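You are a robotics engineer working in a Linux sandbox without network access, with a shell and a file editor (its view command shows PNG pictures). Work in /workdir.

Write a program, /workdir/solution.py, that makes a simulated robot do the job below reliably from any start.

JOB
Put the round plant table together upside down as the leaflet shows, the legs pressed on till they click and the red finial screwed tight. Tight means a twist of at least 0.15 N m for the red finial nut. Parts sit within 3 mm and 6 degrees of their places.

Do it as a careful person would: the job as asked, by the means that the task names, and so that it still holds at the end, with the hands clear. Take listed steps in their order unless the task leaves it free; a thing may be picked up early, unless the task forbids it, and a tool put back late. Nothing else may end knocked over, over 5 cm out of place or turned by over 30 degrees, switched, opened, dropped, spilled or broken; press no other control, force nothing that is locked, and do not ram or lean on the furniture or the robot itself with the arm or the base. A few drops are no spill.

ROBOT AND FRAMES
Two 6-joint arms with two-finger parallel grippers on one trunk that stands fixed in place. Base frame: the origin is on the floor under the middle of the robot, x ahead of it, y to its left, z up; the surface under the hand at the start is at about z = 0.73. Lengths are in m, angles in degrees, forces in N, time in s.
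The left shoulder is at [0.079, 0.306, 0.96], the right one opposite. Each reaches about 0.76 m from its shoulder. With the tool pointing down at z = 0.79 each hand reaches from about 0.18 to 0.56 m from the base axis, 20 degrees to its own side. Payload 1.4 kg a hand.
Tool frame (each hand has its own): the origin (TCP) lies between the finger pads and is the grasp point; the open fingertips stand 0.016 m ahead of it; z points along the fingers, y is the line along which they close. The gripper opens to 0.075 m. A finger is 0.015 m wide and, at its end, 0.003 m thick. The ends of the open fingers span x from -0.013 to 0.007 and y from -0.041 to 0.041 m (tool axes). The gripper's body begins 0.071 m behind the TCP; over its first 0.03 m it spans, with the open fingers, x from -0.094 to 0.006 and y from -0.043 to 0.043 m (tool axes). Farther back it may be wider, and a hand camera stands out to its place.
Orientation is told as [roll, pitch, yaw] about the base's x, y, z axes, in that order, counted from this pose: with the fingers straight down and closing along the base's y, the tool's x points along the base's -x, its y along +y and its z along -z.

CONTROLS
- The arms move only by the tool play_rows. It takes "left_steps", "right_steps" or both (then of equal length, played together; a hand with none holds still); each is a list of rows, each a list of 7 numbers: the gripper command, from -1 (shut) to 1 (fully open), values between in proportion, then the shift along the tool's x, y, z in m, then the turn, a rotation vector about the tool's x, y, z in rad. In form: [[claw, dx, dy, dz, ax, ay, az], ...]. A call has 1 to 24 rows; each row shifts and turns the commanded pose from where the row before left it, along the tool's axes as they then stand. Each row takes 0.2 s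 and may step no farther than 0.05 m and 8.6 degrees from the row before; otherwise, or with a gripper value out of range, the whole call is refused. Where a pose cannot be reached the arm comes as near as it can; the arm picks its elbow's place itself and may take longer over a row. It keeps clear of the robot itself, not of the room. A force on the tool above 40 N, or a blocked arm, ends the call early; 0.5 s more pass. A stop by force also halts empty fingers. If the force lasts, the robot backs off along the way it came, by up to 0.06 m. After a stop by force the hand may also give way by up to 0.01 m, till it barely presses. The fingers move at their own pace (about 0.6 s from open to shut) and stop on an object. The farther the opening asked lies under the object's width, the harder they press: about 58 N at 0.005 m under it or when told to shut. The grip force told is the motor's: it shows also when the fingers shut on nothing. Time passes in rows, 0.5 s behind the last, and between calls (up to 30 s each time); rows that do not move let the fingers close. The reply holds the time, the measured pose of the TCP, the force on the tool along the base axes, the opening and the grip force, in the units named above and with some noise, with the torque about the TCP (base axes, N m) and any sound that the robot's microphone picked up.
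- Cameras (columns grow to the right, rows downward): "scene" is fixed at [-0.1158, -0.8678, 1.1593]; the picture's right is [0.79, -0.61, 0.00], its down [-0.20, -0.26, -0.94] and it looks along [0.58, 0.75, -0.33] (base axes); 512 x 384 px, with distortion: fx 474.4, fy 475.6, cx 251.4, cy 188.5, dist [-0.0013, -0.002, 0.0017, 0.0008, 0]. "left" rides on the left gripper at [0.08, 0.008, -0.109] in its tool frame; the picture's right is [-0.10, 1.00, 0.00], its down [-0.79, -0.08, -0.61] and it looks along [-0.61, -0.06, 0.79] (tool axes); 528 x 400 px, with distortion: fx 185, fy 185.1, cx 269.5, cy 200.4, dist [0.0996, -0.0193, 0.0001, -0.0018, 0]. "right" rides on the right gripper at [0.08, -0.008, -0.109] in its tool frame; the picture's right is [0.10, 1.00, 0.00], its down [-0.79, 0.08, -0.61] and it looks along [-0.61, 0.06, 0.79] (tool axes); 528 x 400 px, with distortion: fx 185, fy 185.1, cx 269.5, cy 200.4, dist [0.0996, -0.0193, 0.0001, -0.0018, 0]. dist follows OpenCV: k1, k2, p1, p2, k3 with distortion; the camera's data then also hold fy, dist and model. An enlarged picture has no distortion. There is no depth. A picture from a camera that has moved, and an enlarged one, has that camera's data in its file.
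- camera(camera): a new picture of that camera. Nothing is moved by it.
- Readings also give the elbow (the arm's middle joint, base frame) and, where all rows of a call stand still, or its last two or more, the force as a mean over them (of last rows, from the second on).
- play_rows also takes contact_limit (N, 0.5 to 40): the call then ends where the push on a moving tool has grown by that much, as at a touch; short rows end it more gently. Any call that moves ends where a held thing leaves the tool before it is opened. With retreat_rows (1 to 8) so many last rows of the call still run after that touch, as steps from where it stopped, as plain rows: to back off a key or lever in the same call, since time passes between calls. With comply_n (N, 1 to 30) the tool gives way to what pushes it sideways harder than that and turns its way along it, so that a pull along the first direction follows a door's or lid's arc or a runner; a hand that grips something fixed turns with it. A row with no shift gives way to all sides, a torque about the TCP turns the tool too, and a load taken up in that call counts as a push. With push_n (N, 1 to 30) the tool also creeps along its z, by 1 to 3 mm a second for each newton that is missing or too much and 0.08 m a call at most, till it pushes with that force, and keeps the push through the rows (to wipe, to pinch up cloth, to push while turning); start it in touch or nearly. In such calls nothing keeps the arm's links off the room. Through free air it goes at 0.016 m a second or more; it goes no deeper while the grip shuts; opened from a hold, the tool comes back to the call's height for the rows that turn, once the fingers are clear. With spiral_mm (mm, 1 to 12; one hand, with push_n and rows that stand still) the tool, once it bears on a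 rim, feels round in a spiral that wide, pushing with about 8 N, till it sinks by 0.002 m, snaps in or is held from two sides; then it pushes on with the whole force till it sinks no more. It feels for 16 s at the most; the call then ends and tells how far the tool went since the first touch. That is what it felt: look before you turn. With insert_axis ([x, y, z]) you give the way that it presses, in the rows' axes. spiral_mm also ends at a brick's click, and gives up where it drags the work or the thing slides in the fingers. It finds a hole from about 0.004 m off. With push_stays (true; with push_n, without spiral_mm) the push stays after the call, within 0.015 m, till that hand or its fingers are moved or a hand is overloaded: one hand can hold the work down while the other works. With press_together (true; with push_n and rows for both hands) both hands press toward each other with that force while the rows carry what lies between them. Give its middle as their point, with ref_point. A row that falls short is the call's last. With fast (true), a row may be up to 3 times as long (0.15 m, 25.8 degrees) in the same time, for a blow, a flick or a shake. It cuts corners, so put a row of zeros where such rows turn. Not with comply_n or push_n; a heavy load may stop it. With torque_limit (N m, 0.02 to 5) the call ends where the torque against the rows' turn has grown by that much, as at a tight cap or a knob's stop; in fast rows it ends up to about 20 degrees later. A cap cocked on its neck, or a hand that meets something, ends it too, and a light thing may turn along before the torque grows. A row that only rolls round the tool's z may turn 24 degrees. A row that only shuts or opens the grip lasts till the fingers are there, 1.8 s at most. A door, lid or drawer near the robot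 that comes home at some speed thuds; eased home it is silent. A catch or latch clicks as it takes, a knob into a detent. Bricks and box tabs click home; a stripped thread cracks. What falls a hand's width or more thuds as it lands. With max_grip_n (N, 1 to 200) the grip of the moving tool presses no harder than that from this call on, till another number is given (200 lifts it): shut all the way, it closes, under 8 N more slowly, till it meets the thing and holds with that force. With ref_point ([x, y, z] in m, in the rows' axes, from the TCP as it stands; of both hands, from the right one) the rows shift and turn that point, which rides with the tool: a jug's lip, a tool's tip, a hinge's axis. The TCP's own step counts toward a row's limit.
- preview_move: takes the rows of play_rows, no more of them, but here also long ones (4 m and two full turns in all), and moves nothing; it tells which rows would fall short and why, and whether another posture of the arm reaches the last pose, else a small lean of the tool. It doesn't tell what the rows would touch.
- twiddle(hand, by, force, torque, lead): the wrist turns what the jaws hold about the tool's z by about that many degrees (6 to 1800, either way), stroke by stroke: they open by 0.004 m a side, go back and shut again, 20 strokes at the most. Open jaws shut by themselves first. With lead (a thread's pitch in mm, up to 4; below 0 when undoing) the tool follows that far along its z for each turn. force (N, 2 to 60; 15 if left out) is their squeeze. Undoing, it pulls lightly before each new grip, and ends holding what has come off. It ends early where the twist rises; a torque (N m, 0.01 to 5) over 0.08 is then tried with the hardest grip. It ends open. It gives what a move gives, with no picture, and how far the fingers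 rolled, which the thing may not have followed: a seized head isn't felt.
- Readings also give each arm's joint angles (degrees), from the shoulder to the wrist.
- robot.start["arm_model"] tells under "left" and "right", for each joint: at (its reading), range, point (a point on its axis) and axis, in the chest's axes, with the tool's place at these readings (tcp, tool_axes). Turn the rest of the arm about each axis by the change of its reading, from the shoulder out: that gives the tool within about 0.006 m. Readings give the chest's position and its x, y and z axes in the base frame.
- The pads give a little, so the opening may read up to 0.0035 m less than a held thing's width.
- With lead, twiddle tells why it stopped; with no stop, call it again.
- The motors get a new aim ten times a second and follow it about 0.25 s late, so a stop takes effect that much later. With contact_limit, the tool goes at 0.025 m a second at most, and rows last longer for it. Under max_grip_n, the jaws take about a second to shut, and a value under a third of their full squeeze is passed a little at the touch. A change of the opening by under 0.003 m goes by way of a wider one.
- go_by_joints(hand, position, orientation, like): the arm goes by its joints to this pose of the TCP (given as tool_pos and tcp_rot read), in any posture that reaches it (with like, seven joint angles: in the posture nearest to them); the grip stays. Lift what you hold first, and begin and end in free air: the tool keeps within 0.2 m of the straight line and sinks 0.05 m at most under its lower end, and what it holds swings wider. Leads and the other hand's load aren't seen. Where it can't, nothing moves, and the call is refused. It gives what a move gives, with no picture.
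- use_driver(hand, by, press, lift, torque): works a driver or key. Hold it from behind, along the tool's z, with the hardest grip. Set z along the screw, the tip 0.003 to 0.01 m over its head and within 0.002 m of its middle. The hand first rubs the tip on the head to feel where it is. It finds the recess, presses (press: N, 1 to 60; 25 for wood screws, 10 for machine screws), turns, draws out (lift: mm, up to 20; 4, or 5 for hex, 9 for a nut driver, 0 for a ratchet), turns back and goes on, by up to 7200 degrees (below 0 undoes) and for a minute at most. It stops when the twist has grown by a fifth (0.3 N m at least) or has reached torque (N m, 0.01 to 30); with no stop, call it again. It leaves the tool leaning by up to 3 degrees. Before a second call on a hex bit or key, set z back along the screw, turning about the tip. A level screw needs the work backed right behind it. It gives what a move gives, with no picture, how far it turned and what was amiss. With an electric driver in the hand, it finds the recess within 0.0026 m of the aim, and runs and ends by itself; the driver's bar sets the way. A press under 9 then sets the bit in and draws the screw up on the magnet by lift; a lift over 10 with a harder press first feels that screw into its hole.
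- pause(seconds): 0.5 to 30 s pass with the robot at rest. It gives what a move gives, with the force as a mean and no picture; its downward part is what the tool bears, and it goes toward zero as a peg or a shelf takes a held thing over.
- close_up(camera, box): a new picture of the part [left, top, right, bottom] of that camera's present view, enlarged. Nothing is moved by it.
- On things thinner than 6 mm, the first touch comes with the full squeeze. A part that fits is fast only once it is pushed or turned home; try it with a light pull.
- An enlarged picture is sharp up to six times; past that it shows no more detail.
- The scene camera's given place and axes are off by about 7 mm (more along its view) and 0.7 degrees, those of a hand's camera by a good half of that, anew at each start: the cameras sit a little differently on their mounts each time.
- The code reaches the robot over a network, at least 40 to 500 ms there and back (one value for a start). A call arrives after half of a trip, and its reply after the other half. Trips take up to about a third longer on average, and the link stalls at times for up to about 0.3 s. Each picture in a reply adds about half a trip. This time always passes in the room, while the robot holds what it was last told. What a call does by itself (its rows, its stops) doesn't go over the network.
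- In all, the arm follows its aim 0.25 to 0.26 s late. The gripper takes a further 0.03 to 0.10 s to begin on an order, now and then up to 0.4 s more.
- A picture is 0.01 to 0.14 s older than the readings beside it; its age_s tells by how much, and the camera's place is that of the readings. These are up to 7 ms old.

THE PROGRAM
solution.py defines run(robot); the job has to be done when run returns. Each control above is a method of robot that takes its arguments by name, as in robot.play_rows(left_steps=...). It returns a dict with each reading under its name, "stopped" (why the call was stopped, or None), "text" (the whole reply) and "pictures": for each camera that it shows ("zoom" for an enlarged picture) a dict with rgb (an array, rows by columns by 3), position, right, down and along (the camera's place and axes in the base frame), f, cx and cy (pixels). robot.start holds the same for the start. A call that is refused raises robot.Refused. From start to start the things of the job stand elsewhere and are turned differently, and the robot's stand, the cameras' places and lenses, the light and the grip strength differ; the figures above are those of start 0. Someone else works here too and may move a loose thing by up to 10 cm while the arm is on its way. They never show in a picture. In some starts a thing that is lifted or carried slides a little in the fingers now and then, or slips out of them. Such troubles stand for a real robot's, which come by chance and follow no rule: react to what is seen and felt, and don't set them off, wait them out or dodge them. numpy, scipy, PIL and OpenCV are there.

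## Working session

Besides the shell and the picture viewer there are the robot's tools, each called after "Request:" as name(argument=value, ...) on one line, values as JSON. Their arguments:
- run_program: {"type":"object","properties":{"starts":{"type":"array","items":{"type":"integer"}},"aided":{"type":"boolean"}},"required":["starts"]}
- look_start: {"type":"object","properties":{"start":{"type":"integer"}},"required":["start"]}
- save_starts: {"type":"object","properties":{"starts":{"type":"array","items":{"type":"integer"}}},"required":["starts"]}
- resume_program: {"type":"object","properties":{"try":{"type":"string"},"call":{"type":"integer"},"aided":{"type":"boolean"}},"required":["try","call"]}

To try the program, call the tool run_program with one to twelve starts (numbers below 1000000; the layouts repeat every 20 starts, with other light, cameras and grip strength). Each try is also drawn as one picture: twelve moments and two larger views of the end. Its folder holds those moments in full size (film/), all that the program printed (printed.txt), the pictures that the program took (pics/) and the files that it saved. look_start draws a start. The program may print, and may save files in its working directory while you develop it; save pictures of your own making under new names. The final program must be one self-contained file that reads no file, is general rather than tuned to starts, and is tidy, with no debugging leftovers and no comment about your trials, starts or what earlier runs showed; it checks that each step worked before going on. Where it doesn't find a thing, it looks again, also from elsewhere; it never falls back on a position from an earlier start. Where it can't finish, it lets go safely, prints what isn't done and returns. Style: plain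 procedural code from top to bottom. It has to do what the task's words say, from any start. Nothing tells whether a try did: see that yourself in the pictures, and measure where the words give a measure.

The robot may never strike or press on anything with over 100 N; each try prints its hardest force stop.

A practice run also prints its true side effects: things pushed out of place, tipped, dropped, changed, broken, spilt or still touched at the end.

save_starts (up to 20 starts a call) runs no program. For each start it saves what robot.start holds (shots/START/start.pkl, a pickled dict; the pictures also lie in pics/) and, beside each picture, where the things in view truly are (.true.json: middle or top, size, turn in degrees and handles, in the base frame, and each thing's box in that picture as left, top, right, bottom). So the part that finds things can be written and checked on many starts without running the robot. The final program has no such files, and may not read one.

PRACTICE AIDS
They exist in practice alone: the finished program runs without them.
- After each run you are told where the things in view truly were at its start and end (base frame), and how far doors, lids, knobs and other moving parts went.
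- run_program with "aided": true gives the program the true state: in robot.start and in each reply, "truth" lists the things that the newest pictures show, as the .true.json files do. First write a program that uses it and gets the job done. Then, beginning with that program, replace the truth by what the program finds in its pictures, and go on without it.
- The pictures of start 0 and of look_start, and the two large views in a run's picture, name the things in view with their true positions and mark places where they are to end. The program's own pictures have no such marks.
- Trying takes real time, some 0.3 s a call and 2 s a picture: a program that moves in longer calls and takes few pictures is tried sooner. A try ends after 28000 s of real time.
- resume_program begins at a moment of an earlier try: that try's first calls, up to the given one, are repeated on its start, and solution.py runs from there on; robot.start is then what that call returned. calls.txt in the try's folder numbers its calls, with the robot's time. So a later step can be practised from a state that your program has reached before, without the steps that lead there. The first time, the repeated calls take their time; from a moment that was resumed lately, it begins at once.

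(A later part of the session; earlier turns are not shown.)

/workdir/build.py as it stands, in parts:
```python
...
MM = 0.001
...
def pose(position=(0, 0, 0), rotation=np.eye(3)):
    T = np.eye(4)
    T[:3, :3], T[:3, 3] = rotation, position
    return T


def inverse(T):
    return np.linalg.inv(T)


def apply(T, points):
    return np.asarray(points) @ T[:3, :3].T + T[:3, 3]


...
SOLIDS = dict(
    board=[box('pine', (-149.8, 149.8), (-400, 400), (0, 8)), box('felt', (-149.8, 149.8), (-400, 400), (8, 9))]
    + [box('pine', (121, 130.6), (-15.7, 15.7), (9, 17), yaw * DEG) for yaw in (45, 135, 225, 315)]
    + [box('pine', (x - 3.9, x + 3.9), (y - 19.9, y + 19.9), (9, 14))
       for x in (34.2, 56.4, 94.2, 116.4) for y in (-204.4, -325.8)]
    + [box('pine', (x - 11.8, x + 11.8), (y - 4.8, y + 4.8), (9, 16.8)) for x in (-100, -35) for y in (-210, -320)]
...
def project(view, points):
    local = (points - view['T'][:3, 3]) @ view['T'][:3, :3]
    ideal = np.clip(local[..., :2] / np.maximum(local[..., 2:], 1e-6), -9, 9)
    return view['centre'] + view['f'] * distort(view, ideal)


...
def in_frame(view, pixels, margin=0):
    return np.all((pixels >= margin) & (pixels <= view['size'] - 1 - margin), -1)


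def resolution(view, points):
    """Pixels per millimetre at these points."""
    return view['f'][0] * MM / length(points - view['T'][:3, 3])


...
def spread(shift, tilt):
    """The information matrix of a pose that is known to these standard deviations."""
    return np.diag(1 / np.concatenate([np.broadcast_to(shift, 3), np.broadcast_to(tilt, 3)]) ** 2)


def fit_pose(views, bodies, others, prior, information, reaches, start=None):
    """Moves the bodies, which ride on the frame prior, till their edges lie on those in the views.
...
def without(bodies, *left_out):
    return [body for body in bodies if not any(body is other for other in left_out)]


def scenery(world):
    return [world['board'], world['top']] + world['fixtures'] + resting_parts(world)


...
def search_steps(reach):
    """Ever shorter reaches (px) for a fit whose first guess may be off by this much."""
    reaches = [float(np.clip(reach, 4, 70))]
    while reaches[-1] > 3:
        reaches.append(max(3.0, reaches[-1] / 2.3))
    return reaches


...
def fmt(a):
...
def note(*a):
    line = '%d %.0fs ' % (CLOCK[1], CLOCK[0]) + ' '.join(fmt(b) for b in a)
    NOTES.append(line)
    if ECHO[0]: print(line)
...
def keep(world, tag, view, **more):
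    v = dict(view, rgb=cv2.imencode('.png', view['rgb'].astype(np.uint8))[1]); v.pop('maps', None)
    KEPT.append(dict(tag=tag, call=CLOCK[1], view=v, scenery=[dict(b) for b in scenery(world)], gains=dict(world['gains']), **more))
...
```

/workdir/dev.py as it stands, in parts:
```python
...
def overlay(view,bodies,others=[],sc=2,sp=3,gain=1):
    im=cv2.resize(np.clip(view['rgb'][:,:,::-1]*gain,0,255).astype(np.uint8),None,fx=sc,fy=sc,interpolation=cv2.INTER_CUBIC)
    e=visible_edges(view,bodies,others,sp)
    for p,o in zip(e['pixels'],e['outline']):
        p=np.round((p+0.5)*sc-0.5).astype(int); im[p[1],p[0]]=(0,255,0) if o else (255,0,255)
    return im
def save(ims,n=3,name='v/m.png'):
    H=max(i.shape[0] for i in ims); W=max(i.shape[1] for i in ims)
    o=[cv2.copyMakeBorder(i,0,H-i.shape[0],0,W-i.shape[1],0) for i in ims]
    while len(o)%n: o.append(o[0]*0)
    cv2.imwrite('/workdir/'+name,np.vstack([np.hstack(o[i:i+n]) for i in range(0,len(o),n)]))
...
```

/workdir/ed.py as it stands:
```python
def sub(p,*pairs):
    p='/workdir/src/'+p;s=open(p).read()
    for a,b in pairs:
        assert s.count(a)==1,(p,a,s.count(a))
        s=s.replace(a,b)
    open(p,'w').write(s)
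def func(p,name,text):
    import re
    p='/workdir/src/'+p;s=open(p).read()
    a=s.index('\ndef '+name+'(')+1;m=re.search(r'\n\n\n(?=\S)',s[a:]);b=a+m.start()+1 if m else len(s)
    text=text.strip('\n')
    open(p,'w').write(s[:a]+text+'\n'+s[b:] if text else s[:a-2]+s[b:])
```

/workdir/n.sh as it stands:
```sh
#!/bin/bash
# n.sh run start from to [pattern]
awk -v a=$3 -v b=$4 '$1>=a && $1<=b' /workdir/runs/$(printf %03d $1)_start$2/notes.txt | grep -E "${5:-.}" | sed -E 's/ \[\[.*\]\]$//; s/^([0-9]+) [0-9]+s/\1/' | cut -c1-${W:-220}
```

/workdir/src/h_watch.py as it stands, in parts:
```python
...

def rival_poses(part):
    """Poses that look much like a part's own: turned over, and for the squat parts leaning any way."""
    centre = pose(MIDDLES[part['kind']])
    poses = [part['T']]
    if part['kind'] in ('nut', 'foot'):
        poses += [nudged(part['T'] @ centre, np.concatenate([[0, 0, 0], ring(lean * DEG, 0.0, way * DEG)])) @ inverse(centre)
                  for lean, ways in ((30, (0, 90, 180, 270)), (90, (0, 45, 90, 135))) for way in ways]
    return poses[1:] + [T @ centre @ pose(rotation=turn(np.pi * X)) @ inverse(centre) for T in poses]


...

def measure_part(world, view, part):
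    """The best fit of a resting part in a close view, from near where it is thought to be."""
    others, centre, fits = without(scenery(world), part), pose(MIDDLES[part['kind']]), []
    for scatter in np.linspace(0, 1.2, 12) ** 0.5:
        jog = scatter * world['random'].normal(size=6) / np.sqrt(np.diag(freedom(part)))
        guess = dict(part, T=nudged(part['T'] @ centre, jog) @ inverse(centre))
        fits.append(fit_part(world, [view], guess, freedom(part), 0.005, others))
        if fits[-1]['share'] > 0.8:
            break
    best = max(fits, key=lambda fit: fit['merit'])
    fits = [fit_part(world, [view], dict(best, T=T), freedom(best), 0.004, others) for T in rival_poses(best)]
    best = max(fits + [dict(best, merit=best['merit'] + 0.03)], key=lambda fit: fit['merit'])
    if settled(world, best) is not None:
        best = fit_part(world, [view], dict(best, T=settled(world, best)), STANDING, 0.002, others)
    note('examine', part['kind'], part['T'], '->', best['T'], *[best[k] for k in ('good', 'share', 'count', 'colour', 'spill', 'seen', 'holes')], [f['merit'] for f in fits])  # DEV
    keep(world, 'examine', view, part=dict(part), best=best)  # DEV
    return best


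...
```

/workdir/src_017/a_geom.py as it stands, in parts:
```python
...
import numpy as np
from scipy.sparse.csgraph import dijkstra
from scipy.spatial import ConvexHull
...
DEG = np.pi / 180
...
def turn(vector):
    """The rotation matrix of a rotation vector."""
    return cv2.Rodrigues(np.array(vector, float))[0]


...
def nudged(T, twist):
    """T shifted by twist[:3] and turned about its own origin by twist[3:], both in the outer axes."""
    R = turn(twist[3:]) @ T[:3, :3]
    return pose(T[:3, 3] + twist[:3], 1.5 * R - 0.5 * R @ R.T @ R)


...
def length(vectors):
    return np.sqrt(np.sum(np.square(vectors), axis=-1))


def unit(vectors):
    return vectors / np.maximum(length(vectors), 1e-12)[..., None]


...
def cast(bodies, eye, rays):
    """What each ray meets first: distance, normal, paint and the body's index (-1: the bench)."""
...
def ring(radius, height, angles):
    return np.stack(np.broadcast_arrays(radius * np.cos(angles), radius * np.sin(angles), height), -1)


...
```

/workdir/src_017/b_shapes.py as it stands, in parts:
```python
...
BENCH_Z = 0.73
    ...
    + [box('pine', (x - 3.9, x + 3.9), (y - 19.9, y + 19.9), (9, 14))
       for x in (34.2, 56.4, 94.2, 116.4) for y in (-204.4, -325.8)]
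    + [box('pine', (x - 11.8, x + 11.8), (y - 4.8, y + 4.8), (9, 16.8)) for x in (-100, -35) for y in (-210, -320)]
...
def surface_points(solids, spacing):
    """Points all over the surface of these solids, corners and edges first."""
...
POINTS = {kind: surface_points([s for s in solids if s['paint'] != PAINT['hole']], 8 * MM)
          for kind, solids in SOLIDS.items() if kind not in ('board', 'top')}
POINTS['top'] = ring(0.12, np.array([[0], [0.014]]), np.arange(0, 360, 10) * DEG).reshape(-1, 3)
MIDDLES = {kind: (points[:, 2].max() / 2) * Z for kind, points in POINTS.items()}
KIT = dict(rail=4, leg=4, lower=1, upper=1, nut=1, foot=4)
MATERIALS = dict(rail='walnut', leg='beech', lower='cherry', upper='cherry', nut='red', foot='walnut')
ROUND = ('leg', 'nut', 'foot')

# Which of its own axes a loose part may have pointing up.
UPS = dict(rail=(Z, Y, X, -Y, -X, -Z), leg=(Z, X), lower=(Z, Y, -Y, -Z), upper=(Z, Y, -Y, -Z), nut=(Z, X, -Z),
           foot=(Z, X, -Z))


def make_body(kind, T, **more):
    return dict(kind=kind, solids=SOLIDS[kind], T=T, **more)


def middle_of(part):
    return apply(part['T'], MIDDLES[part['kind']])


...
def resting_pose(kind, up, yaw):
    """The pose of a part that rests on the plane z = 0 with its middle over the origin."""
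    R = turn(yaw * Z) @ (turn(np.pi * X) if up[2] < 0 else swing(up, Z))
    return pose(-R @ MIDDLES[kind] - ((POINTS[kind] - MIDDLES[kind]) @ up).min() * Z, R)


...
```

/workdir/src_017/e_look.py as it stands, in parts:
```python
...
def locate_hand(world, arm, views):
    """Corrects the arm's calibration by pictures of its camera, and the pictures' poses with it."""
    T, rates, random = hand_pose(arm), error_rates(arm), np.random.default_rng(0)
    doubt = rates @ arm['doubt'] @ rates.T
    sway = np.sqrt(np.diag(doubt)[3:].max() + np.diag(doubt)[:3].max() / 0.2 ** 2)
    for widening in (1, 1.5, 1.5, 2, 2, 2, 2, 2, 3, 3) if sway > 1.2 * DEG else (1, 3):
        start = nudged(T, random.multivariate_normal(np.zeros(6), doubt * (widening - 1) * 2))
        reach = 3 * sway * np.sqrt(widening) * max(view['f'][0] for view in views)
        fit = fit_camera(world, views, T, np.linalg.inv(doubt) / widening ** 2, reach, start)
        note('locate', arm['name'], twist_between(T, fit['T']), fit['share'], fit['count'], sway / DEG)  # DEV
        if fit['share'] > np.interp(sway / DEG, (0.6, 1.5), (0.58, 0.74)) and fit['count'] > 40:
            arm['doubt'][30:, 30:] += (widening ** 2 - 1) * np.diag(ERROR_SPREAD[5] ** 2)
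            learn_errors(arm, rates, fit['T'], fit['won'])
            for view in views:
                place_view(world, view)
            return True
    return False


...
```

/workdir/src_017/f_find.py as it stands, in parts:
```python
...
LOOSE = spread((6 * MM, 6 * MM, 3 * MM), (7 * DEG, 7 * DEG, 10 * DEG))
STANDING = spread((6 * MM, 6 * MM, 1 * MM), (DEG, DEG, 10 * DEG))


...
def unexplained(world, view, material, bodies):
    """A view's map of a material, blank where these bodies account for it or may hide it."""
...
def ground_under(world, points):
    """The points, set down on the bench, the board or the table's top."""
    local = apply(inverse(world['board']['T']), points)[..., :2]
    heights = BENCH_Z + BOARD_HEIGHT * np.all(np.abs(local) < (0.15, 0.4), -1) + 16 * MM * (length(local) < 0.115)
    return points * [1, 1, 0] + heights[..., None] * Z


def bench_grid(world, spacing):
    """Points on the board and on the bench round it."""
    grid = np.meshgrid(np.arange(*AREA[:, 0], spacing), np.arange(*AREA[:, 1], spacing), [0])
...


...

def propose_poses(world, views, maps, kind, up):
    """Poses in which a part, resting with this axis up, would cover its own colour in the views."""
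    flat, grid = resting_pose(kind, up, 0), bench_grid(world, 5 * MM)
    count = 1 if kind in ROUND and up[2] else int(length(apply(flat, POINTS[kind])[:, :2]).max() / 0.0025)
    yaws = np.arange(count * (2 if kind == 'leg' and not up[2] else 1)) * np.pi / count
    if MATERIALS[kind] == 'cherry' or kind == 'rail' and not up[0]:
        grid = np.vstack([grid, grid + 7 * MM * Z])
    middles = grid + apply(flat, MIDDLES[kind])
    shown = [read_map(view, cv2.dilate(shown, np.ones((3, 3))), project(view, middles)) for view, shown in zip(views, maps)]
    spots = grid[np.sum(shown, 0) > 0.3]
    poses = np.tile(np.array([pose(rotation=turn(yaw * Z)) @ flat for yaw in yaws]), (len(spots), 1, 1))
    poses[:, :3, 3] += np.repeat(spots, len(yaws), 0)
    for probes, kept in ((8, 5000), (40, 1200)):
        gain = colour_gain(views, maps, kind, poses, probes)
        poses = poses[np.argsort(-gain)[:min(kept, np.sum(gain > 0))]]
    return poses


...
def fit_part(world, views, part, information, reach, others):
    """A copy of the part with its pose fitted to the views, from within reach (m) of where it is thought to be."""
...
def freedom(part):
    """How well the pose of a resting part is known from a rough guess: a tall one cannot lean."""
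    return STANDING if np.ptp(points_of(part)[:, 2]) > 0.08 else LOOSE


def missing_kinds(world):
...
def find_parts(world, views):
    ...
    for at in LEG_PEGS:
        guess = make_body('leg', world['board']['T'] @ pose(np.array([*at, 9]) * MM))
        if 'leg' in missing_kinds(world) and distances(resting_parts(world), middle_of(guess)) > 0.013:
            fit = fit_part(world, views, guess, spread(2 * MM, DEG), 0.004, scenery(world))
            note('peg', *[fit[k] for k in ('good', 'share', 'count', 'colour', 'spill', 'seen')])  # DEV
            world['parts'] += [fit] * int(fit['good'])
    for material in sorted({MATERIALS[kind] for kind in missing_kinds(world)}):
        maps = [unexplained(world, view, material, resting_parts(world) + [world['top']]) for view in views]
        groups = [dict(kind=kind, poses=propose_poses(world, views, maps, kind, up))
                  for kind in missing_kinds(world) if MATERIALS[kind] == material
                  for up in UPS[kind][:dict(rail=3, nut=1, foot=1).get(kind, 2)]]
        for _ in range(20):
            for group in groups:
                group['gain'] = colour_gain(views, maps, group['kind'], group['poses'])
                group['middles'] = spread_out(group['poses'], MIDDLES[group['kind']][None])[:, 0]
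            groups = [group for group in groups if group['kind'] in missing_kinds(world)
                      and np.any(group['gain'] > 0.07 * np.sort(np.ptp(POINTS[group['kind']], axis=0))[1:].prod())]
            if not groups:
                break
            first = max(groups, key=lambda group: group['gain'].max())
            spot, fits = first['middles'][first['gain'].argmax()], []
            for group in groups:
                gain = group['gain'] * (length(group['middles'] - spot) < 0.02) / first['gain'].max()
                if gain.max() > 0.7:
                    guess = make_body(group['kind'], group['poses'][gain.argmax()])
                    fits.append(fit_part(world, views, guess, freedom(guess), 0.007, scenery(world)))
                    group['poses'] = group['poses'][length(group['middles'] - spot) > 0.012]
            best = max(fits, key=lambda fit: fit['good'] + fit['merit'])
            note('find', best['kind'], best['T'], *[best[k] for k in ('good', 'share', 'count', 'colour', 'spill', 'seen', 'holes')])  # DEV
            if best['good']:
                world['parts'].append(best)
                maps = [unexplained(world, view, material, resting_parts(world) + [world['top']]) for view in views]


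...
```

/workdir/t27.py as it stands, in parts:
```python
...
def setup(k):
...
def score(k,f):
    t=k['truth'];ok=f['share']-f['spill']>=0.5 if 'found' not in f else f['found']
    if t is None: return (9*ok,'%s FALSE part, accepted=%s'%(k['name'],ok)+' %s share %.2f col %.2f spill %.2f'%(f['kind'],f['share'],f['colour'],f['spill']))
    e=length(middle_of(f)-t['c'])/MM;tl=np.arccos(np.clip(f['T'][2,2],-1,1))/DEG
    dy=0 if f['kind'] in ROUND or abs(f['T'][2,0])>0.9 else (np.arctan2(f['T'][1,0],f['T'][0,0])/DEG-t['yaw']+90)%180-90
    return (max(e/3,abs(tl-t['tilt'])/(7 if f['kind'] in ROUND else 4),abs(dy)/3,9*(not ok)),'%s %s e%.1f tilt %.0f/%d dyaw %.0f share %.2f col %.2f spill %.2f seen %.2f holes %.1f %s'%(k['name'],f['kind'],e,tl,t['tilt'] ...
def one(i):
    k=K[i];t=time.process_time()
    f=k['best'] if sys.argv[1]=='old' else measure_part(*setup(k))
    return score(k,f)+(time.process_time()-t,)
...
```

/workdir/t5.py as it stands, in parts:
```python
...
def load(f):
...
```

View /workdir/v/m.png

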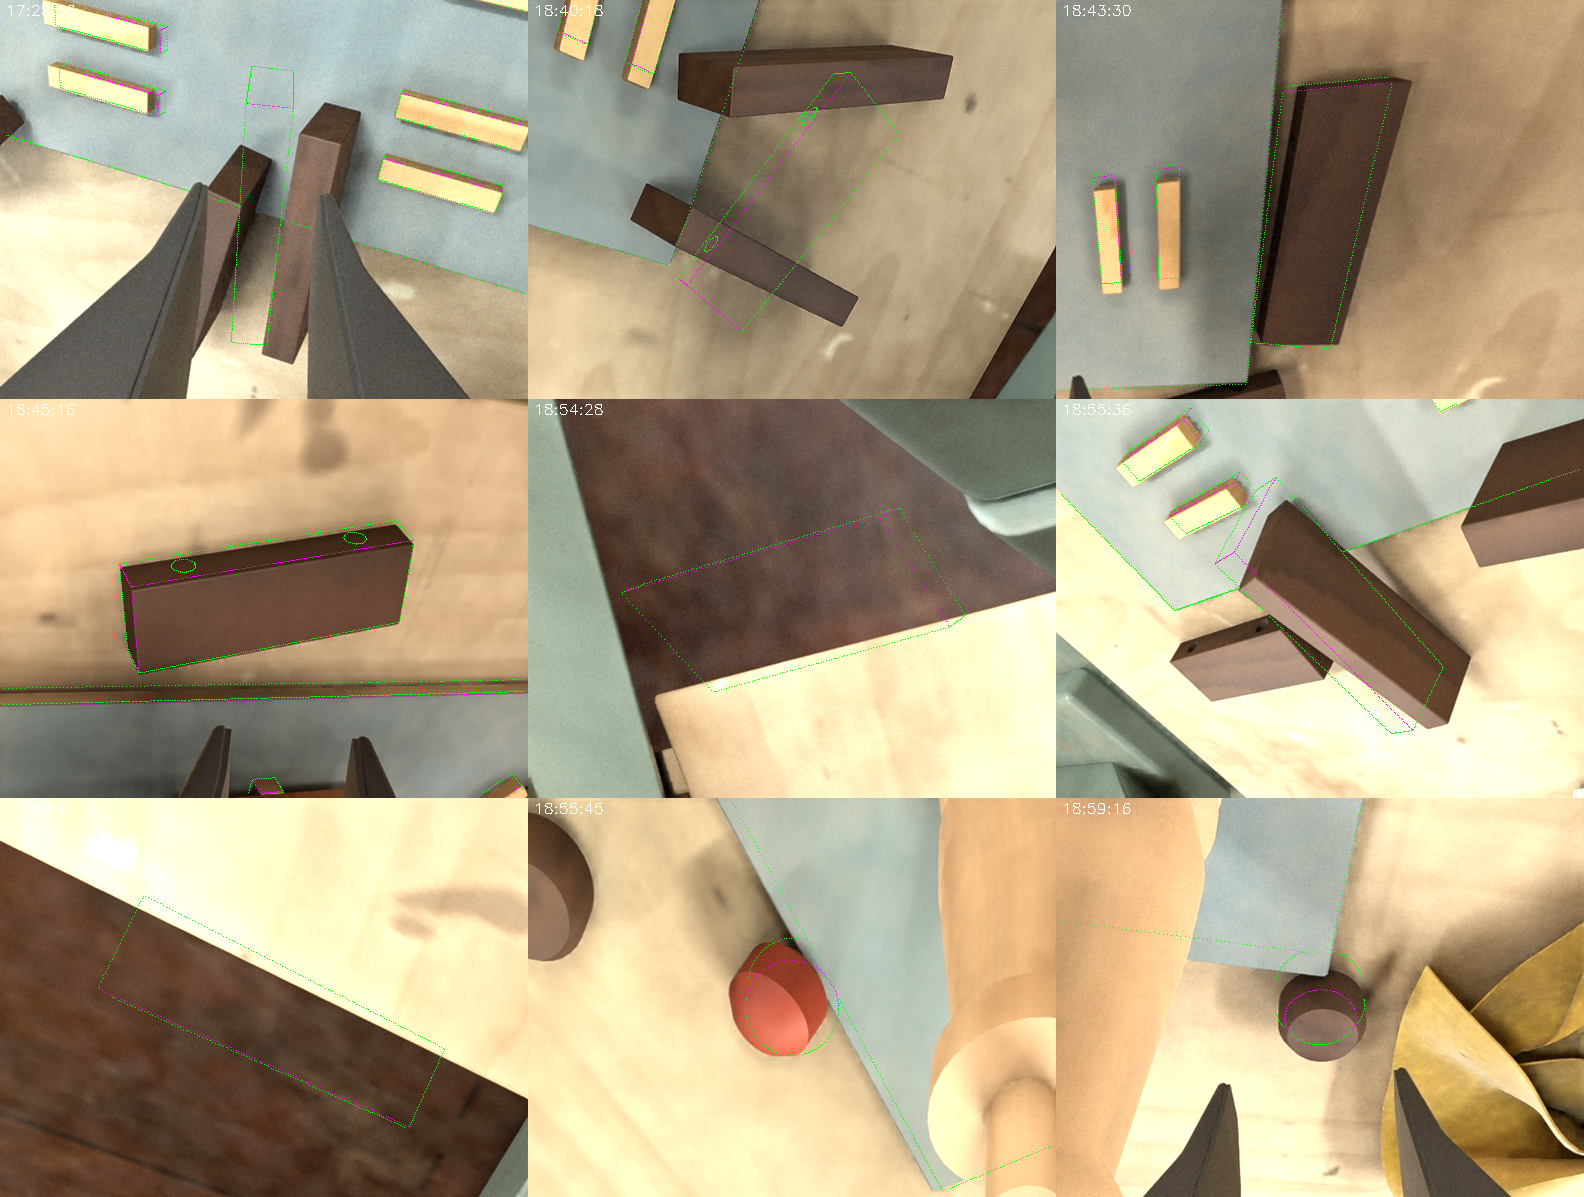

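```bash
cd /workdir; export OMP_NUM_THREADS=1; ./n.sh 18 59 0 16 "locate|mount"; ./n.sh 18 55 30 45 "locate"; cat > t29.py <<'E'
from dev import *
K=pickle.load(open('exam.pkl','rb'));R={}
for k in K:
    v=dict(k['view'],rgb=np.float32(cv2.imdecode(k['view']['rgb'],1)));S=k['scenery'];B=S[0]
    for i,s in enumerate(SOLIDS['board']):
        if i<2: continue
        c=apply(B['T'],s['middle'])
        if not in_frame(v,project(v,c),25): continue
        T=B['T']@pose(s['middle'])
        f=fit_pose([v],[dict(B,solids=[s])],[dict(B,solids=SOLIDS['board'][:2])]+S[1:],T,spread((.004,.004,1e-5),1e-4),search_steps(5*resolution(v,c)))
        if f['share']>0.7 and f['count']>15: R.setdefault(i,[]).append([*(inverse(T)@f['T'])[:2,3]/MM,int(k['name'].split(':')[1])%20])
for i,r in sorted(R.items()):
    r=np.array(r);print(i,fmt(SOLIDS['board'][i]['middle']),len(r),np.median(r[:,:2],0),r[:,:2].std(0))
r=np.vstack([R[i] for i in (7,9,11,13)]);print([(int(s),round(np.median(r[r[:,2]==s,1]),1)) for s in np.unique(r[:,2])])
E
python3 t29.py
```

```text
0 mount left [-5.8 -0.9 9.0|0.03 0.07 -0.08] 0.924
1 mount left [-0.0 0.1 0.3|-0.04 0.20 0.04] 0.922
1 locate left [-17.9 2.2 2.2|-1.43 -3.02 -0.15] 0.757 223 2.56
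1 mount right [-2.4 3.4 -2.2|0.12 0.09 -0.16] 0.906
2 mount right [-0.0 0.3 0.3|0.16 0.10 0.26] 0.917
2 locate right [-14.0 -2.0 2.1|-1.87 1.62 3.71] 0.763 393 2.54
2 locate right [0.8 -2.1 2.0|-1.87 1.35 3.68] 0.762 390 2.54
2 locate left [-3.4 1.6 3.1|-1.25 -3.33 -0.11] 0.756 222 2.56
6 locate right [0.1 4.4 -1.8|1.13 -0.25 0.15] 0.86 385 1.28
8 locate right [2.8 0.4 0.8|-0.22 -0.04 0.12] 0.893 177 1.38
11 locate left [-0.9 2.2 -1.2|-0.02 0.12 -0.34] 0.847 29.7 2
11 locate left [9.7 3.3 -29.5|-0.03 -1.64 -0.34] 0.819 29.5 2
11 locate left [-0.9 2.5 -1.0|-0.14 0.13 -0.37] 0.849 29.7 2
11 locate left [-1.0 2.7 -0.8|-0.22 0.15 -0.42] 0.851 29.8 2
11 locate left [9.3 3.8 -29.9|-0.23 -1.84 -0.45] 0.823 29.6 2
11 locate left [-1.0 2.7 -0.8|-0.23 0.15 -0.42] 0.851 29.8 2
11 locate left [-1.0 2.7 -0.8|-0.23 0.15 -0.42] 0.85 29.8 2
11 locate left [-1.0 2.7 -0.8|-0.23 0.15 -0.42] 0.851 29.8 2
11 locate left [-1.1 2.9 -0.7|-0.31 0.16 -0.46] 0.852 30.7 2
11 locate left [-1.1 3.0 -0.6|-0.34 0.17 -0.47] 0.852 30.7 2
15 locate left [-2.8 0.7 -6.0|-0.08 0.50 -0.15] 0.878 17.6 1.99
15 locate left [-2.8 0.8 -6.0|-0.16 0.54 -0.18] 0.878 17.6 1.99
15 locate left [-2.8 0.8 -6.0|-0.16 0.54 -0.18] 0.878 17.6 1.99
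15 locate left [-2.8 0.8 -6.0|-0.18 0.55 -0.21] 0.905 18.1 1.99
15 locate left [-2.8 0.8 -6.0|-0.18 0.55 -0.20] 0.896 17.9 1.99
15 locate left [-2.8 0.8 -6.0|-0.19 0.55 -0.21] 0.898 18 1.99
15 locate left [-2.8 0.7 -5.9|-0.17 0.55 -0.21] 0.91 18.2 1.99
15 locate left [-2.8 0.8 -6.0|-0.18 0.55 -0.21] 0.907 18.1 1.99
15 locate left [6.5 -1.8 10.3|-0.05 -0.67 -0.23] 0.497 10.9 1.99
15 locate left [-2.8 0.9 -6.0|-0.28 0.59 -0.23] 0.878 17.6 1.99
32 locate right [-0.2 0.7 -1.4|0.05 0.24 0.15] 0.885 293 0.421
35 locate right [0.0 0.3 0.8|-0.03 -0.07 -0.10] 0.868 112 0.4
38 locate right [-0.3 -1.0 0.3|0.04 -0.18 -0.08] 0.844 149 0.362
41 locate right [-1.0 0.4 -0.4|0.01 0.06 0.01] 0.827 108 0.413
44 locate left [-2.6 1.2 -0.5|0.16 0.18 0.08] 0.894 27.7 1.54
44 locate left [-2.7 1.2 -0.5|0.18 0.16 0.07] 0.892 27.7 1.54
44 locate left [-2.7 1.1 -0.5|0.19 0.16 0.07] 0.892 27.7 1.54
44 locate left [-2.7 1.1 -0.5|0.20 0.14 0.06] 0.892 27.7 1.54
44 locate left [-2.7 1.1 -0.5|0.19 0.15 0.07] 0.892 27.7 1.54
44 locate left [-2.7 1.2 -0.5|0.18 0.16 0.07] 0.892 27.7 1.54
44 locate left [-2.7 1.1 -0.5|0.19 0.15 0.06] 0.893 27.7 1.54
44 locate left [-2.7 1.1 -0.5|0.19 0.15 0.07] 0.892 27.7 1.54
44 locate left [-2.8 1.1 -0.5|0.20 0.12 0.07] 0.892 27.7 1.54
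44 locate left [-2.8 1.1 -0.5|0.20 0.13 0.06] 0.892 27.7 1.54
2 (89.0 89.0 13.0) 13 [ 0.14 -0.46] [0.43 0.58]
3 (-89.0 89.0 13.0) 16 [-0.19 -0.86] [0.22 0.73]
4 (-89.0 -89.0 13.0) 10 [-0.1   0.11] [0.25 0.31]
5 (89.0 -89.0 13.0) 4 [0.37 0.15] [0.18 0.23]
6 (34.2 -204.4 11.5) 32 [ 0.  -0.3] [0.9  2.31]
7 (34.2 -325.8 11.5) 27 [ 0.1  -4.46] [0.27 0.52]
8 (56.4 -204.4 11.5) 29 [ 0.08 -0.35] [0.81 2.47]
9 (56.4 -325.8 11.5) 30 [ 0.11 -4.31] [0.25 1.05]
10 (94.2 -204.4 11.5) 35 [ 0.13 -0.24] [0.35 0.38]
11 (94.2 -325.8 11.5) 30 [ 0.3  -4.45] [0.34 0.93]
12 (116.4 -204.4 11.5) 26 [ 0.15 -0.18] [0.38 0.36]
13 (116.4 -325.8 11.5) 29 [ 0.3  -4.38] [0.36 0.98]
14 (-100.0 -210.0 12.9) 10 [0.11 0.25] [0.39 0.21]
15 (-100.0 -320.0 12.9) 10 [-0.17 -0.  ] [0.26 0.18]
16 (-35.0 -210.0 12.9) 17 [-0.16  0.2 ] [0.2  0.15]
17 (-35.0 -320.0 12.9) 20 [-0.09  0.02] [0.2  0.15]
18 (85.0 169.0 15.0) 4 [0.01 0.06] [0.09 0.09]
19 (85.0 231.0 15.0) 1 [0.13 0.15] [0. 0.]
20 (85.0 293.0 15.0) 7 [0.2  0.69] [0.26 0.24]
21 (85.0 355.0 15.0) 4 [0.25 0.81] [0.22 0.37]
[(0, np.float64(-4.7)), (1, np.float64(-4.2)), (2, np.float64(-4.8)), (3, np.float64(-4.3)), (6, np.float64(-4.4)), (7, np.float64(-2.4)), (8, np.float64(-4.6)), (9, np.float64(-0.4)), (11, np.float64(-4.4)), (12, np.float64(-3.8)), (14, np.float64(-4.5)), (15, np.float64(-4.3)), (18, np.float64(-3.9))]
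```

```bash
cd /workdir; export OMP_NUM_THREADS=1; cat > /tmp/e.py <<'E'
import sys; sys.path.insert(0,'/workdir')
from ed import *
sub('b_shapes.py',("for x in (34.2, 56.4, 94.2, 116.4) for y in (-204.4, -325.8)]","for x in (34.2, 56.2, 94.2, 116.2) for y in (-205, -330)]"),
("MIDDLES = {","SKINS = {kind: surface_points(SOLIDS[kind], 3.5 * MM) for kind in POINTS if kind != 'top'}\nMIDDLES = {"))
sub('a_geom.py',("from scipy.sparse","from scipy.optimize import linprog\nfrom scipy.sparse"))
sub('e_look.py',("""        if fit['share'] > np.interp(sway / DEG, (0.6, 1.5), (0.58, 0.74)) and fit['count'] > 40:""",
"""        if fit['share'] > (np.interp(sway / DEG, (0.6, 1.5), (0.58, 0.74)) if fit['count'] > 40 else 0.8) and fit['count'] > 14:"""))
func('f_find.py','freedom','''
def settled(part, others):
    """The pose in which a part comes to rest on what is under it, if its middle stays over the same spot."""
    middle, R, skin = middle_of(part), part['T'][:3, :3], SKINS[part['kind']] - MIDDLES[part['kind']]
    half = int(length(skin).max() / MM) + 2
    eye, steps = middle + 5 * Z, np.arange(-half, half + 1) * MM
    rays = unit(np.stack(np.meshgrid(steps, steps, [-5], indexing='ij'), -1).reshape(-1, 3))
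    under = [body for body in others if body.get('kind') in ('board', 'top')
             or body.get('kind') in KIT and middle_of(body)[2] < middle[2] - 6 * MM]
    ground = np.maximum(eye[2] + cast(under, eye, rays)[0] * rays[:, 2], BENCH_Z).reshape(len(steps), -1)
    ground = cv2.erode(ground, np.ones((3, 3)))
    for limit in np.array([12, 12, 12, 8, 6, 4, 2, 1]) * DEG:
        points = skin @ R.T / MM
        needed = ground[tuple((points[:, :2].round().astype(int) + half).T)] / MM - points[:, 2]
        near = np.argsort(-needed - limit * length(points[:, :2]))[:400]
        rates = np.column_stack([np.ones(len(near)), points[near, 1], -points[near, 0]])
        height, *tilt = linprog([1, 0, 0], -rates, -needed[near], bounds=[(None, None)] + [(-limit, limit)] * 2).x
        R = turn([*tilt, 0]) @ R
        if length(tilt) < 0.3 * DEG:
            break
    return pose((*middle[:2], height * MM), R) @ pose(-MIDDLES[part['kind']])


def fit_resting(world, views, part, reach, others):
    """As fit_part, for a part that has to rest on something; one that leans is left more play than a flat one."""
    for reach in (reach, 0.003):
        part = dict(part, T=settled(part, others))
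        flat = np.abs(part['T'][2, :3]).max() > np.cos(2 * DEG)
        tilt = (1 if flat else 7 if part['kind'] in ROUND else 3) * DEG
        part = fit_part(world, views, part, spread((6 * MM, 6 * MM, MM), (tilt, tilt, 10 * DEG)), reach, others)
    return part
''')
sub('f_find.py',("STANDING = spread((6 * MM, 6 * MM, 1 * MM), (DEG, DEG, 10 * DEG))\n",""),
("def propose_poses(world, views, maps, kind, up):","def propose_poses(views, maps, grid, kind, up):"),
("    flat, grid = resting_pose(kind, up, 0), bench_grid(world, 5 * MM)\n","    flat = resting_pose(kind, up, 0)\n"),
("""poses=propose_poses(world, views, maps, kind, up))
                  for kind in missing_kinds(world) if MATERIALS[kind] == material
                  for up in UPS[kind][:dict(rail=3, nut=1, foot=1).get(kind, 2)]]""",
"""poses=propose_poses(views, maps, bench_grid(world, 5 * MM), kind, up))
                  for kind in missing_kinds(world) if MATERIALS[kind] == material for up in STANCES[kind]]"""),
("fits.append(fit_part(world, views, guess, freedom(guess), 0.007, scenery(world)))","fits.append(fit_resting(world, views, guess, 0.007, scenery(world)))"))
sub('b_shapes.py',("""# Which of its own axes a loose part may have pointing up.
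UPS = dict(rail=(Z, Y, X, -Y, -X, -Z), leg=(Z, X), lower=(Z, Y, -Y, -Z), upper=(Z, Y, -Y, -Z), nut=(Z, X, -Z),
           foot=(Z, X, -Z))
""","""# Which of its own axes a loose part may have pointing up, as far as its rough outline tells.
STANCES = dict(rail=(Z, Y, X), leg=(Z, X), lower=(Z, Y), upper=(Z, Y), nut=(Z,), foot=(Z,))
"""))
func('h_watch.py','settled','')
func('h_watch.py','rival_poses','''
def tilted(part, vector):
    """A copy of the part, turned about its middle."""
    centre = pose(MIDDLES[part['kind']])
    return dict(part, T=nudged(part['T'] @ centre, np.concatenate([[0, 0, 0], vector])) @ inverse(centre))


def rivals(world, view, part, others):
    """Other poses that a part may have near its own: those that its colour suggests, and leaning ones."""
    kind, steps = part['kind'], np.arange(-30, 31, 2.5) * MM
    grid = ground_under(world, middle_of(part) + np.stack(np.meshgrid(steps, steps, [0]), -1).reshape(-1, 3))
    shown = unexplained(world, view, MATERIALS[kind], [body for body in others if body.get('kind') in POINTS])
    found = [make_body(kind, T) for up in STANCES[kind] for T in propose_poses([view], [shown], grid, kind, up)[:1]]
    if kind in ('nut', 'foot'):
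        leans = [*ring(30 * DEG, 0.0, np.arange(4) * 90 * DEG), *ring(90 * DEG, 0.0, np.arange(4) * 45 * DEG)]
        return found + [tilted(first, lean) for first in found[:1] for lean in leans]
    return found + [tilted(first, lean * DEG * first['T'][:3, 0]) for first in found[:1] for lean in (-15, 15)]
''')
func('h_watch.py','measure_part','''
def measure_part(world, view, part):
    """The best fit of a resting part in a close view, from near where it is thought to be."""
    others = without(scenery(world), part)
    fits = [fit_resting(world, [view], part, 0.005, others)]
    if fits[0]['share'] - fits[0]['spill'] < 0.88 or not fits[0]['good']:
        for guess in [part] + rivals(world, view, part, others):
            free = fit_part(world, [view], guess, LOOSE, 0.005, others)
            fits += [fit_resting(world, [view], start, 0.004, others) for start in (guess, free)]
            fits.append(dict(free, merit=free['merit'] - 0.12))
    best = max(fits, key=lambda fit: fit['merit'])
    over = fit_resting(world, [view], tilted(best, np.pi * best['T'][:3, 0]), 0.003, others)
    best = over if over['merit'] > best['merit'] + 0.03 else best
    note('examine', part['kind'], part['T'], '->', best['T'], *[best[k] for k in ('good', 'share', 'count', 'colour', 'spill', 'seen', 'holes')], [f['merit'] for f in fits + [over]])  # DEV
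    keep(world, 'examine', view, part=dict(part), best=best)  # DEV
    return best
''')
E
python3 /tmp/e.py; time python3 -c "from dev import *; print({k:len(v) for k,v in SKINS.items()})"; sed -i "s/ok=f\['share'\]-f\['spill'\]>=0.5 if 'found' not in f else f\['found'\]/ok=f['good']/" t27.py; time python3 t27.py all 1.2
```

```text
{'rail': 996, 'leg': 827, 'lower': 1655, 'upper': 1640, 'nut': 108, 'foot': 121}
244 bad 29 very 20 median 0.43 time 0.6
13:10:61 rail e0.6 tilt 0/0 dyaw -0 share 0.00 col 0.00 spill 0.00 seen 0.01 holes 0.0 REJ
13:10:65 rail e1.7 tilt 0/0 dyaw -1 share 0.00 col 0.00 spill 0.00 seen 0.01 holes 0.0 REJ
13:10:69 rail e1.5 tilt 0/0 dyaw -1 share 0.00 col 0.00 spill 0.00 seen 0.01 holes 0.0 REJ
13:10:73 rail e5.0 tilt 0/0 dyaw -0 share 0.00 col 0.00 spill 0.00 seen 0.01 holes 0.0 REJ
17:21:104 rail e5.6 tilt 5/0 dyaw -0 share 0.74 col 0.95 spill 0.00 seen 1.00 holes 0.0 
17:21:209 FALSE part, accepted=True lower share 0.72 col 0.91 spill 0.00
17:21:238 upper e3.6 tilt 5/0 dyaw 0 share 0.90 col 0.97 spill 0.00 seen 0.80 holes 3.0 
17:21:255 upper e1.4 tilt 11/0 dyaw -0 share 0.89 col 0.95 spill 0.00 seen 1.00 holes 4.0 
17:22:14 rail e13.4 tilt 5/0 dyaw 1 share 0.81 col 0.93 spill 0.00 seen 1.00 holes 0.0 
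17:22:321 nut e2.5 tilt 2/30 dyaw 0 share 0.90 col 0.96 spill 0.00 seen 0.91 holes 0.0 
17:22:324 nut e2.2 tilt 2/30 dyaw 0 share 0.90 col 0.96 spill 0.00 seen 0.91 holes 0.0 
17:27:118 rail e4.3 tilt 1/0 dyaw 0 share 0.90 col 0.19 spill 0.00 seen 0.79 holes 0.0 
17:27:267 lower e4.8 tilt 179/0 dyaw -0 share 0.92 col 0.93 spill 0.00 seen 1.00 holes 1.0 
17:28:39 rail e5.0 tilt 1/0 dyaw 1 share 0.92 col 0.77 spill 0.00 seen 1.00 holes 0.0 
17:28:42 rail e42.1 tilt 0/8 dyaw 13 share 0.91 col 0.66 spill 0.00 seen 1.00 holes 0.0 
17:34:44 rail e10.9 tilt 88/90 dyaw 12 share 0.48 col 0.68 spill 0.27 seen 1.00 holes 0.0 REJ
18:40:18 rail e16.8 tilt 6/8 dyaw 0 share 0.76 col 0.17 spill 0.00 seen 0.93 holes 0.0 
18:41:19 FALSE part, accepted=True lower share 0.91 col 0.89 spill 0.00
18:41:22 FALSE part, accepted=True upper share 0.87 col 0.93 spill 0.01
18:41:27 FALSE part, accepted=True upper share 0.88 col 0.96 spill 0.00
18:42:36 foot e2.1 tilt 76/24 dyaw 0 share 0.91 col 0.91 spill 0.00 seen 0.43 holes 0.0 REJ
18:45:16 rail e19.3 tilt 6/90 dyaw 0 share 0.62 col 0.77 spill 0.09 seen 1.00 holes 0.0 REJ
18:49:11 upper e5.2 tilt 7/6 dyaw -0 share 0.90 col 0.98 spill 0.00 seen 1.00 holes 3.0 
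18:54:9 FALSE part, accepted=True upper share 0.90 col 0.90 spill 0.00
18:59:12 foot e4.2 tilt 0/0 dyaw 0 share 0.91 col 0.87 spill 0.00 seen 1.00 holes 0.0 
18:59:16 foot e7.0 tilt 1/0 dyaw 0 share 0.86 col 0.84 spill 0.00 seen 1.00 holes 0.0 
real	0m2.705s
user	0m2.499s
sys	0m0.178s

real	1m18.397s
user	2m27.883s
sys	0m0.777s
```

```bash
cd /workdir; export OMP_NUM_THREADS=1; python3 t27.py show 17:21:104 17:21:209 17:21:255 17:22:14 17:22:321 17:27:267 17:34:44 18:40:18 18:45:16 | cut -c1-330 | sed 's/^0 0s examine//'
```

```text
 rail <405.0 -150.0 755.0 yaw -0.4 tilt 0.0> -> <404.6 -147.4 760.4 yaw -0.3 tilt 4.7> True 0.735 55.9 0.951 0 1 0 [0.359 0.367 0.246 0.764 0.39 0.335 0.901 0.491 0.454 0.533 0.698 0.686 0.794 0.35 0.404 0.768 0.349 0.376 0.773 0.366]
17:21:104 rail e5.6 tilt 5/0 dyaw -0 share 0.74 col 0.95 spill 0.00 seen 1.00 holes 0.0  (405.1 -150.4 770.0)
 lower <392.6 -401.2 742.8 yaw 90.7 tilt 19.1> -> <401.9 -364.0 750.9 yaw 89.5 tilt 179.6> True 0.723 123 0.912 0 0.951 -0.9 [-0.48 -0.653 0.0712 -0.694 0.635 0.635 0.534 -0.0631 -0.0737 0.165 0.635 0.668 0.549 0.635 0.635 0.595 0.862]
17:21:209 FALSE part, accepted=True lower share 0.72 col 0.91 spill 0.00 None
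 upper <574.1 -276.1 730.4 yaw 94.1 tilt 1.3> -> <564.4 -273.2 729.9 yaw 89.8 tilt 10.9> True 0.891 193 0.951 0 1 4 [0.26 0.26 0.294 0.278 1.6 1.64 1.52 0.159 0.157 -0.272 1.6 1.64 1.52 1.6 1.6 1.66 1.47]
17:21:255 upper e1.4 tilt 11/0 dyaw -0 share 0.89 col 0.95 spill 0.00 seen 1.00 holes 4.0  (566.4 -274.3 736.0)
 rail <256.8 -188.4 738.9 yaw 95.5 tilt 0.3> -> <256.7 -184.9 752.2 yaw 96.1 tilt 5.0> True 0.808 101 0.929 0 1 0 [1.09 1.06 1.06 1.08 0.903 0.122 0.283 0.277 0.212 0.0606 0.0521 0.127 0.257 0.888 0.0429 0.269 -0.3 -0.0256 0.368 0.561]
17:22:14 rail e13.4 tilt 5/0 dyaw 1 share 0.81 col 0.93 spill 0.00 seen 1.00 holes 0.0  (257.1 -188.4 754.0)
 nut <565.9 56.0 733.7 yaw -0.1 tilt 17.8> -> <566.6 56.6 733.4 yaw 1.2 tilt 2.1> True 0.905 46.1 0.958 0 0.909 0 [1.13 1.13 1.18 1.03 1.17 1.13 1.01 1.19 1.15 0.865 1.19 1.13 1.01 1.17 1.19 0.839 1.19 1.13 1.04 0.617 0.571 0.479 0.718 0.759 0.445 0.923 0.755 0.436 0.965 0.731 0.733 0.71]
17:22:321 nut e2.5 tilt 2/30 dyaw 0 share 0.90 col 0.96 spill 0.00 seen 0.91 holes 0.0  (564.7 55.6 743.0)
 lower <367.1 100.9 746.3 yaw 90.2 tilt 0.6> -> <367.1 101.2 760.2 yaw 90.0 tilt 179.4> True 0.919 153 0.935 0 1 1 [1.32 1.35]
17:27:267 lower e4.8 tilt 179/0 dyaw -0 share 0.92 col 0.93 spill 0.00 seen 1.00 holes 1.0  (367.1 101.0 756.0)
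 rail <561.3 19.9 739.5 yaw 76.3 tilt 75.9> -> <568.1 32.7 738.8 yaw 88.8 tilt 88.2> False 0.484 85.7 0.679 0.269 1 0 [0.385 0.21 0.159 0.201 0.416 0.414 0.281 0.353 0.419 0.321 0.416 -0.183 0.27 0.416 0.417 0.274 0.101]
17:34:44 rail e10.9 tilt 88/90 dyaw 12 share 0.48 col 0.68 spill 0.27 seen 1.00 holes 0.0 REJ (583.9 22.0 736.0)
 rail <582.8 -454.2 732.8 yaw 68.9 tilt 79.7> -> <596.0 -483.4 734.5 yaw 172.2 tilt 6.2> True 0.759 84.2 0.173 0 0.927 0 [0.0619 -0.112 0.0437 -0.0957 0.808 0.803 0.658 0.811 0.803 0.684 0.808 0.808 0.368 0.369]
18:40:18 rail e16.8 tilt 6/8 dyaw 0 share 0.76 col 0.17 spill 0.00 seen 0.93 holes 0.0  (581.0 -479.3 751.0)
 rail <303.0 -325.6 736.1 yaw 103.1 tilt 88.5> -> <311.1 -337.2 733.3 yaw 103.5 tilt 6.3> False 0.622 114 0.766 0.086 1 0 [0.726 0.726 0.726 0.605 0.766 0.766 0.652 0.726 0.726 0.605 -0.21 -0.191 -0.292 0.766 0.766 0.375 0.766 0.726 0.664 0.321]
18:45:16 rail e19.3 tilt 6/90 dyaw 0 share 0.62 col 0.77 spill 0.09 seen 1.00 holes 0.0 REJ (318.2 -323.0 736.0)
```

View /workdir/v/m.png

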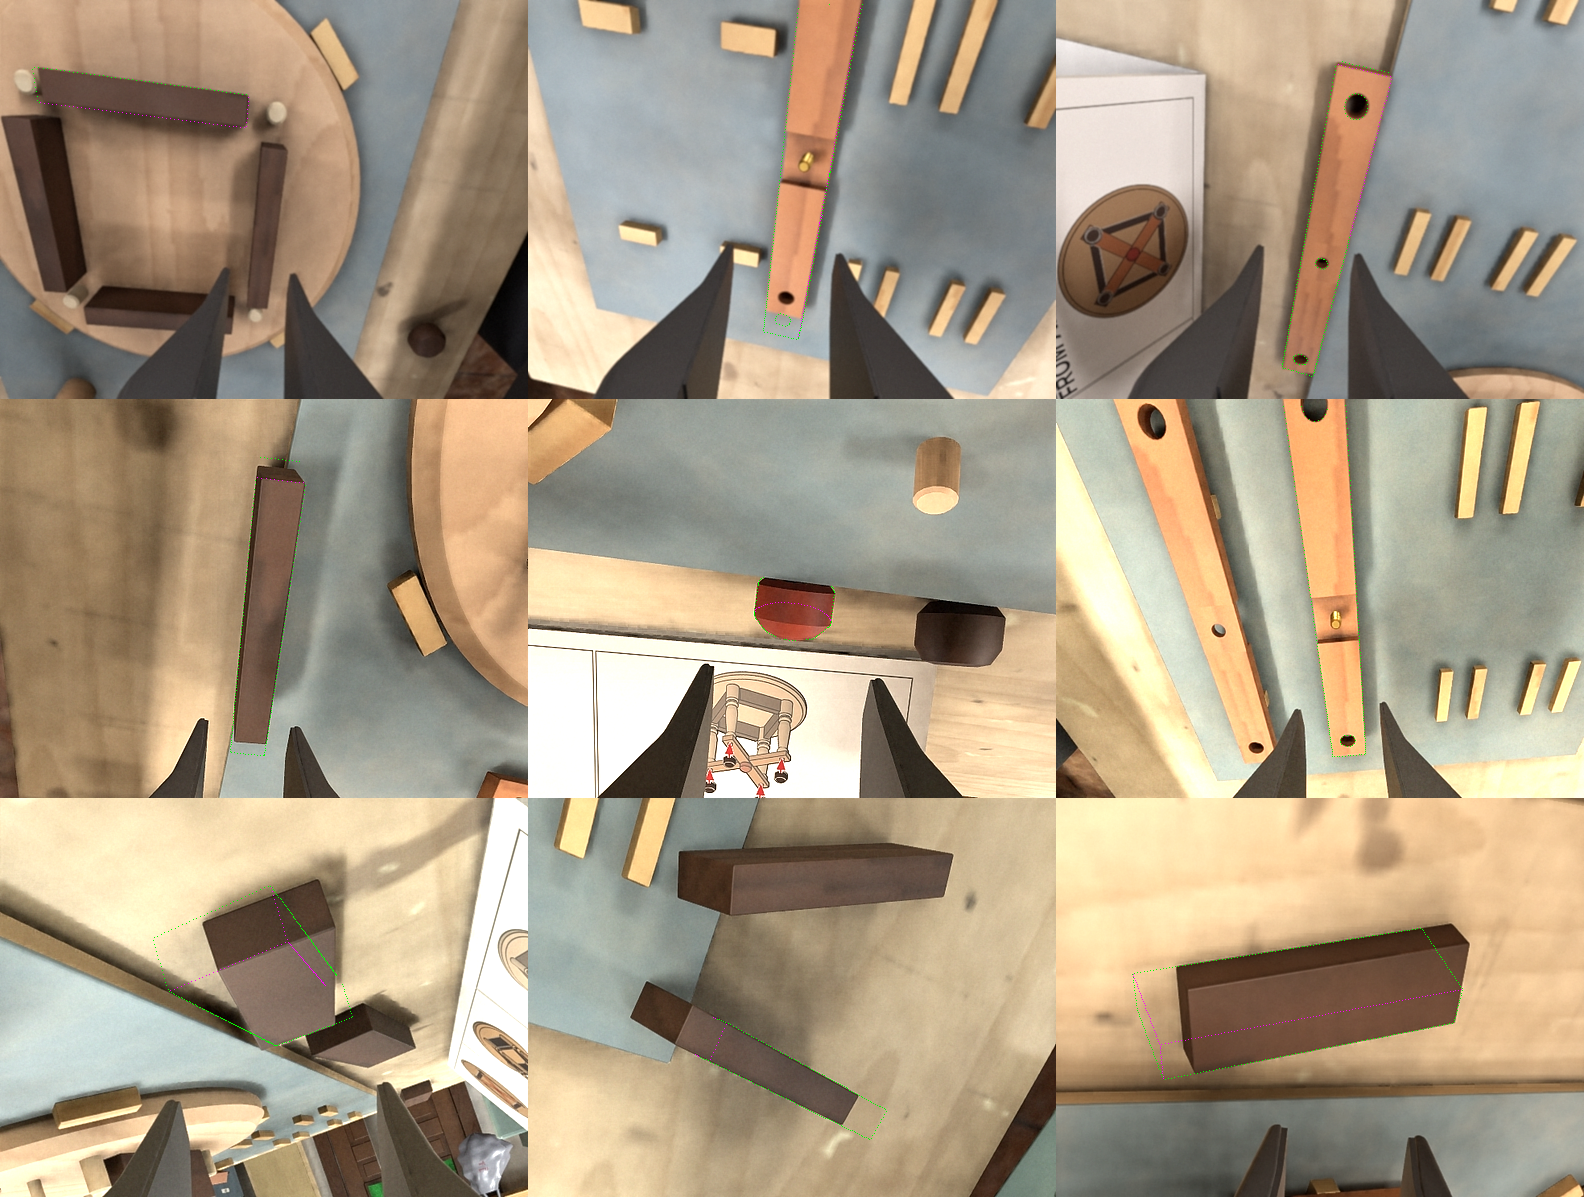

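```bash
cd /workdir; export OMP_NUM_THREADS=1; cat > t30.py <<'E'
from t27 import *
ims=[]
for n in sys.argv[1:]:
    k=[k for k in K if k['name']==n][0];w,v,p=setup(k);o=without(scenery(w),p)
    sh=unexplained(w,v,MATERIALS[p['kind']],[b for b in o if b.get('kind') in POINTS])
    R=rivals(w,v,p,o)[:2]
    im=overlay(dict(v,rgb=np.dstack([(sh+1)*100]*3)),R[:1],[],sc=1,sp=2)|overlay(dict(v,rgb=np.dstack([(sh+1)*100]*3)),R[-1:],[],sc=1,sp=2)
    ims.append(cv2.resize(im,None,fx=.8,fy=.8))
save(ims,3)
E
python3 t30.py 17:34:44 18:40:18 18:45:16
```

```text
(no output)
```

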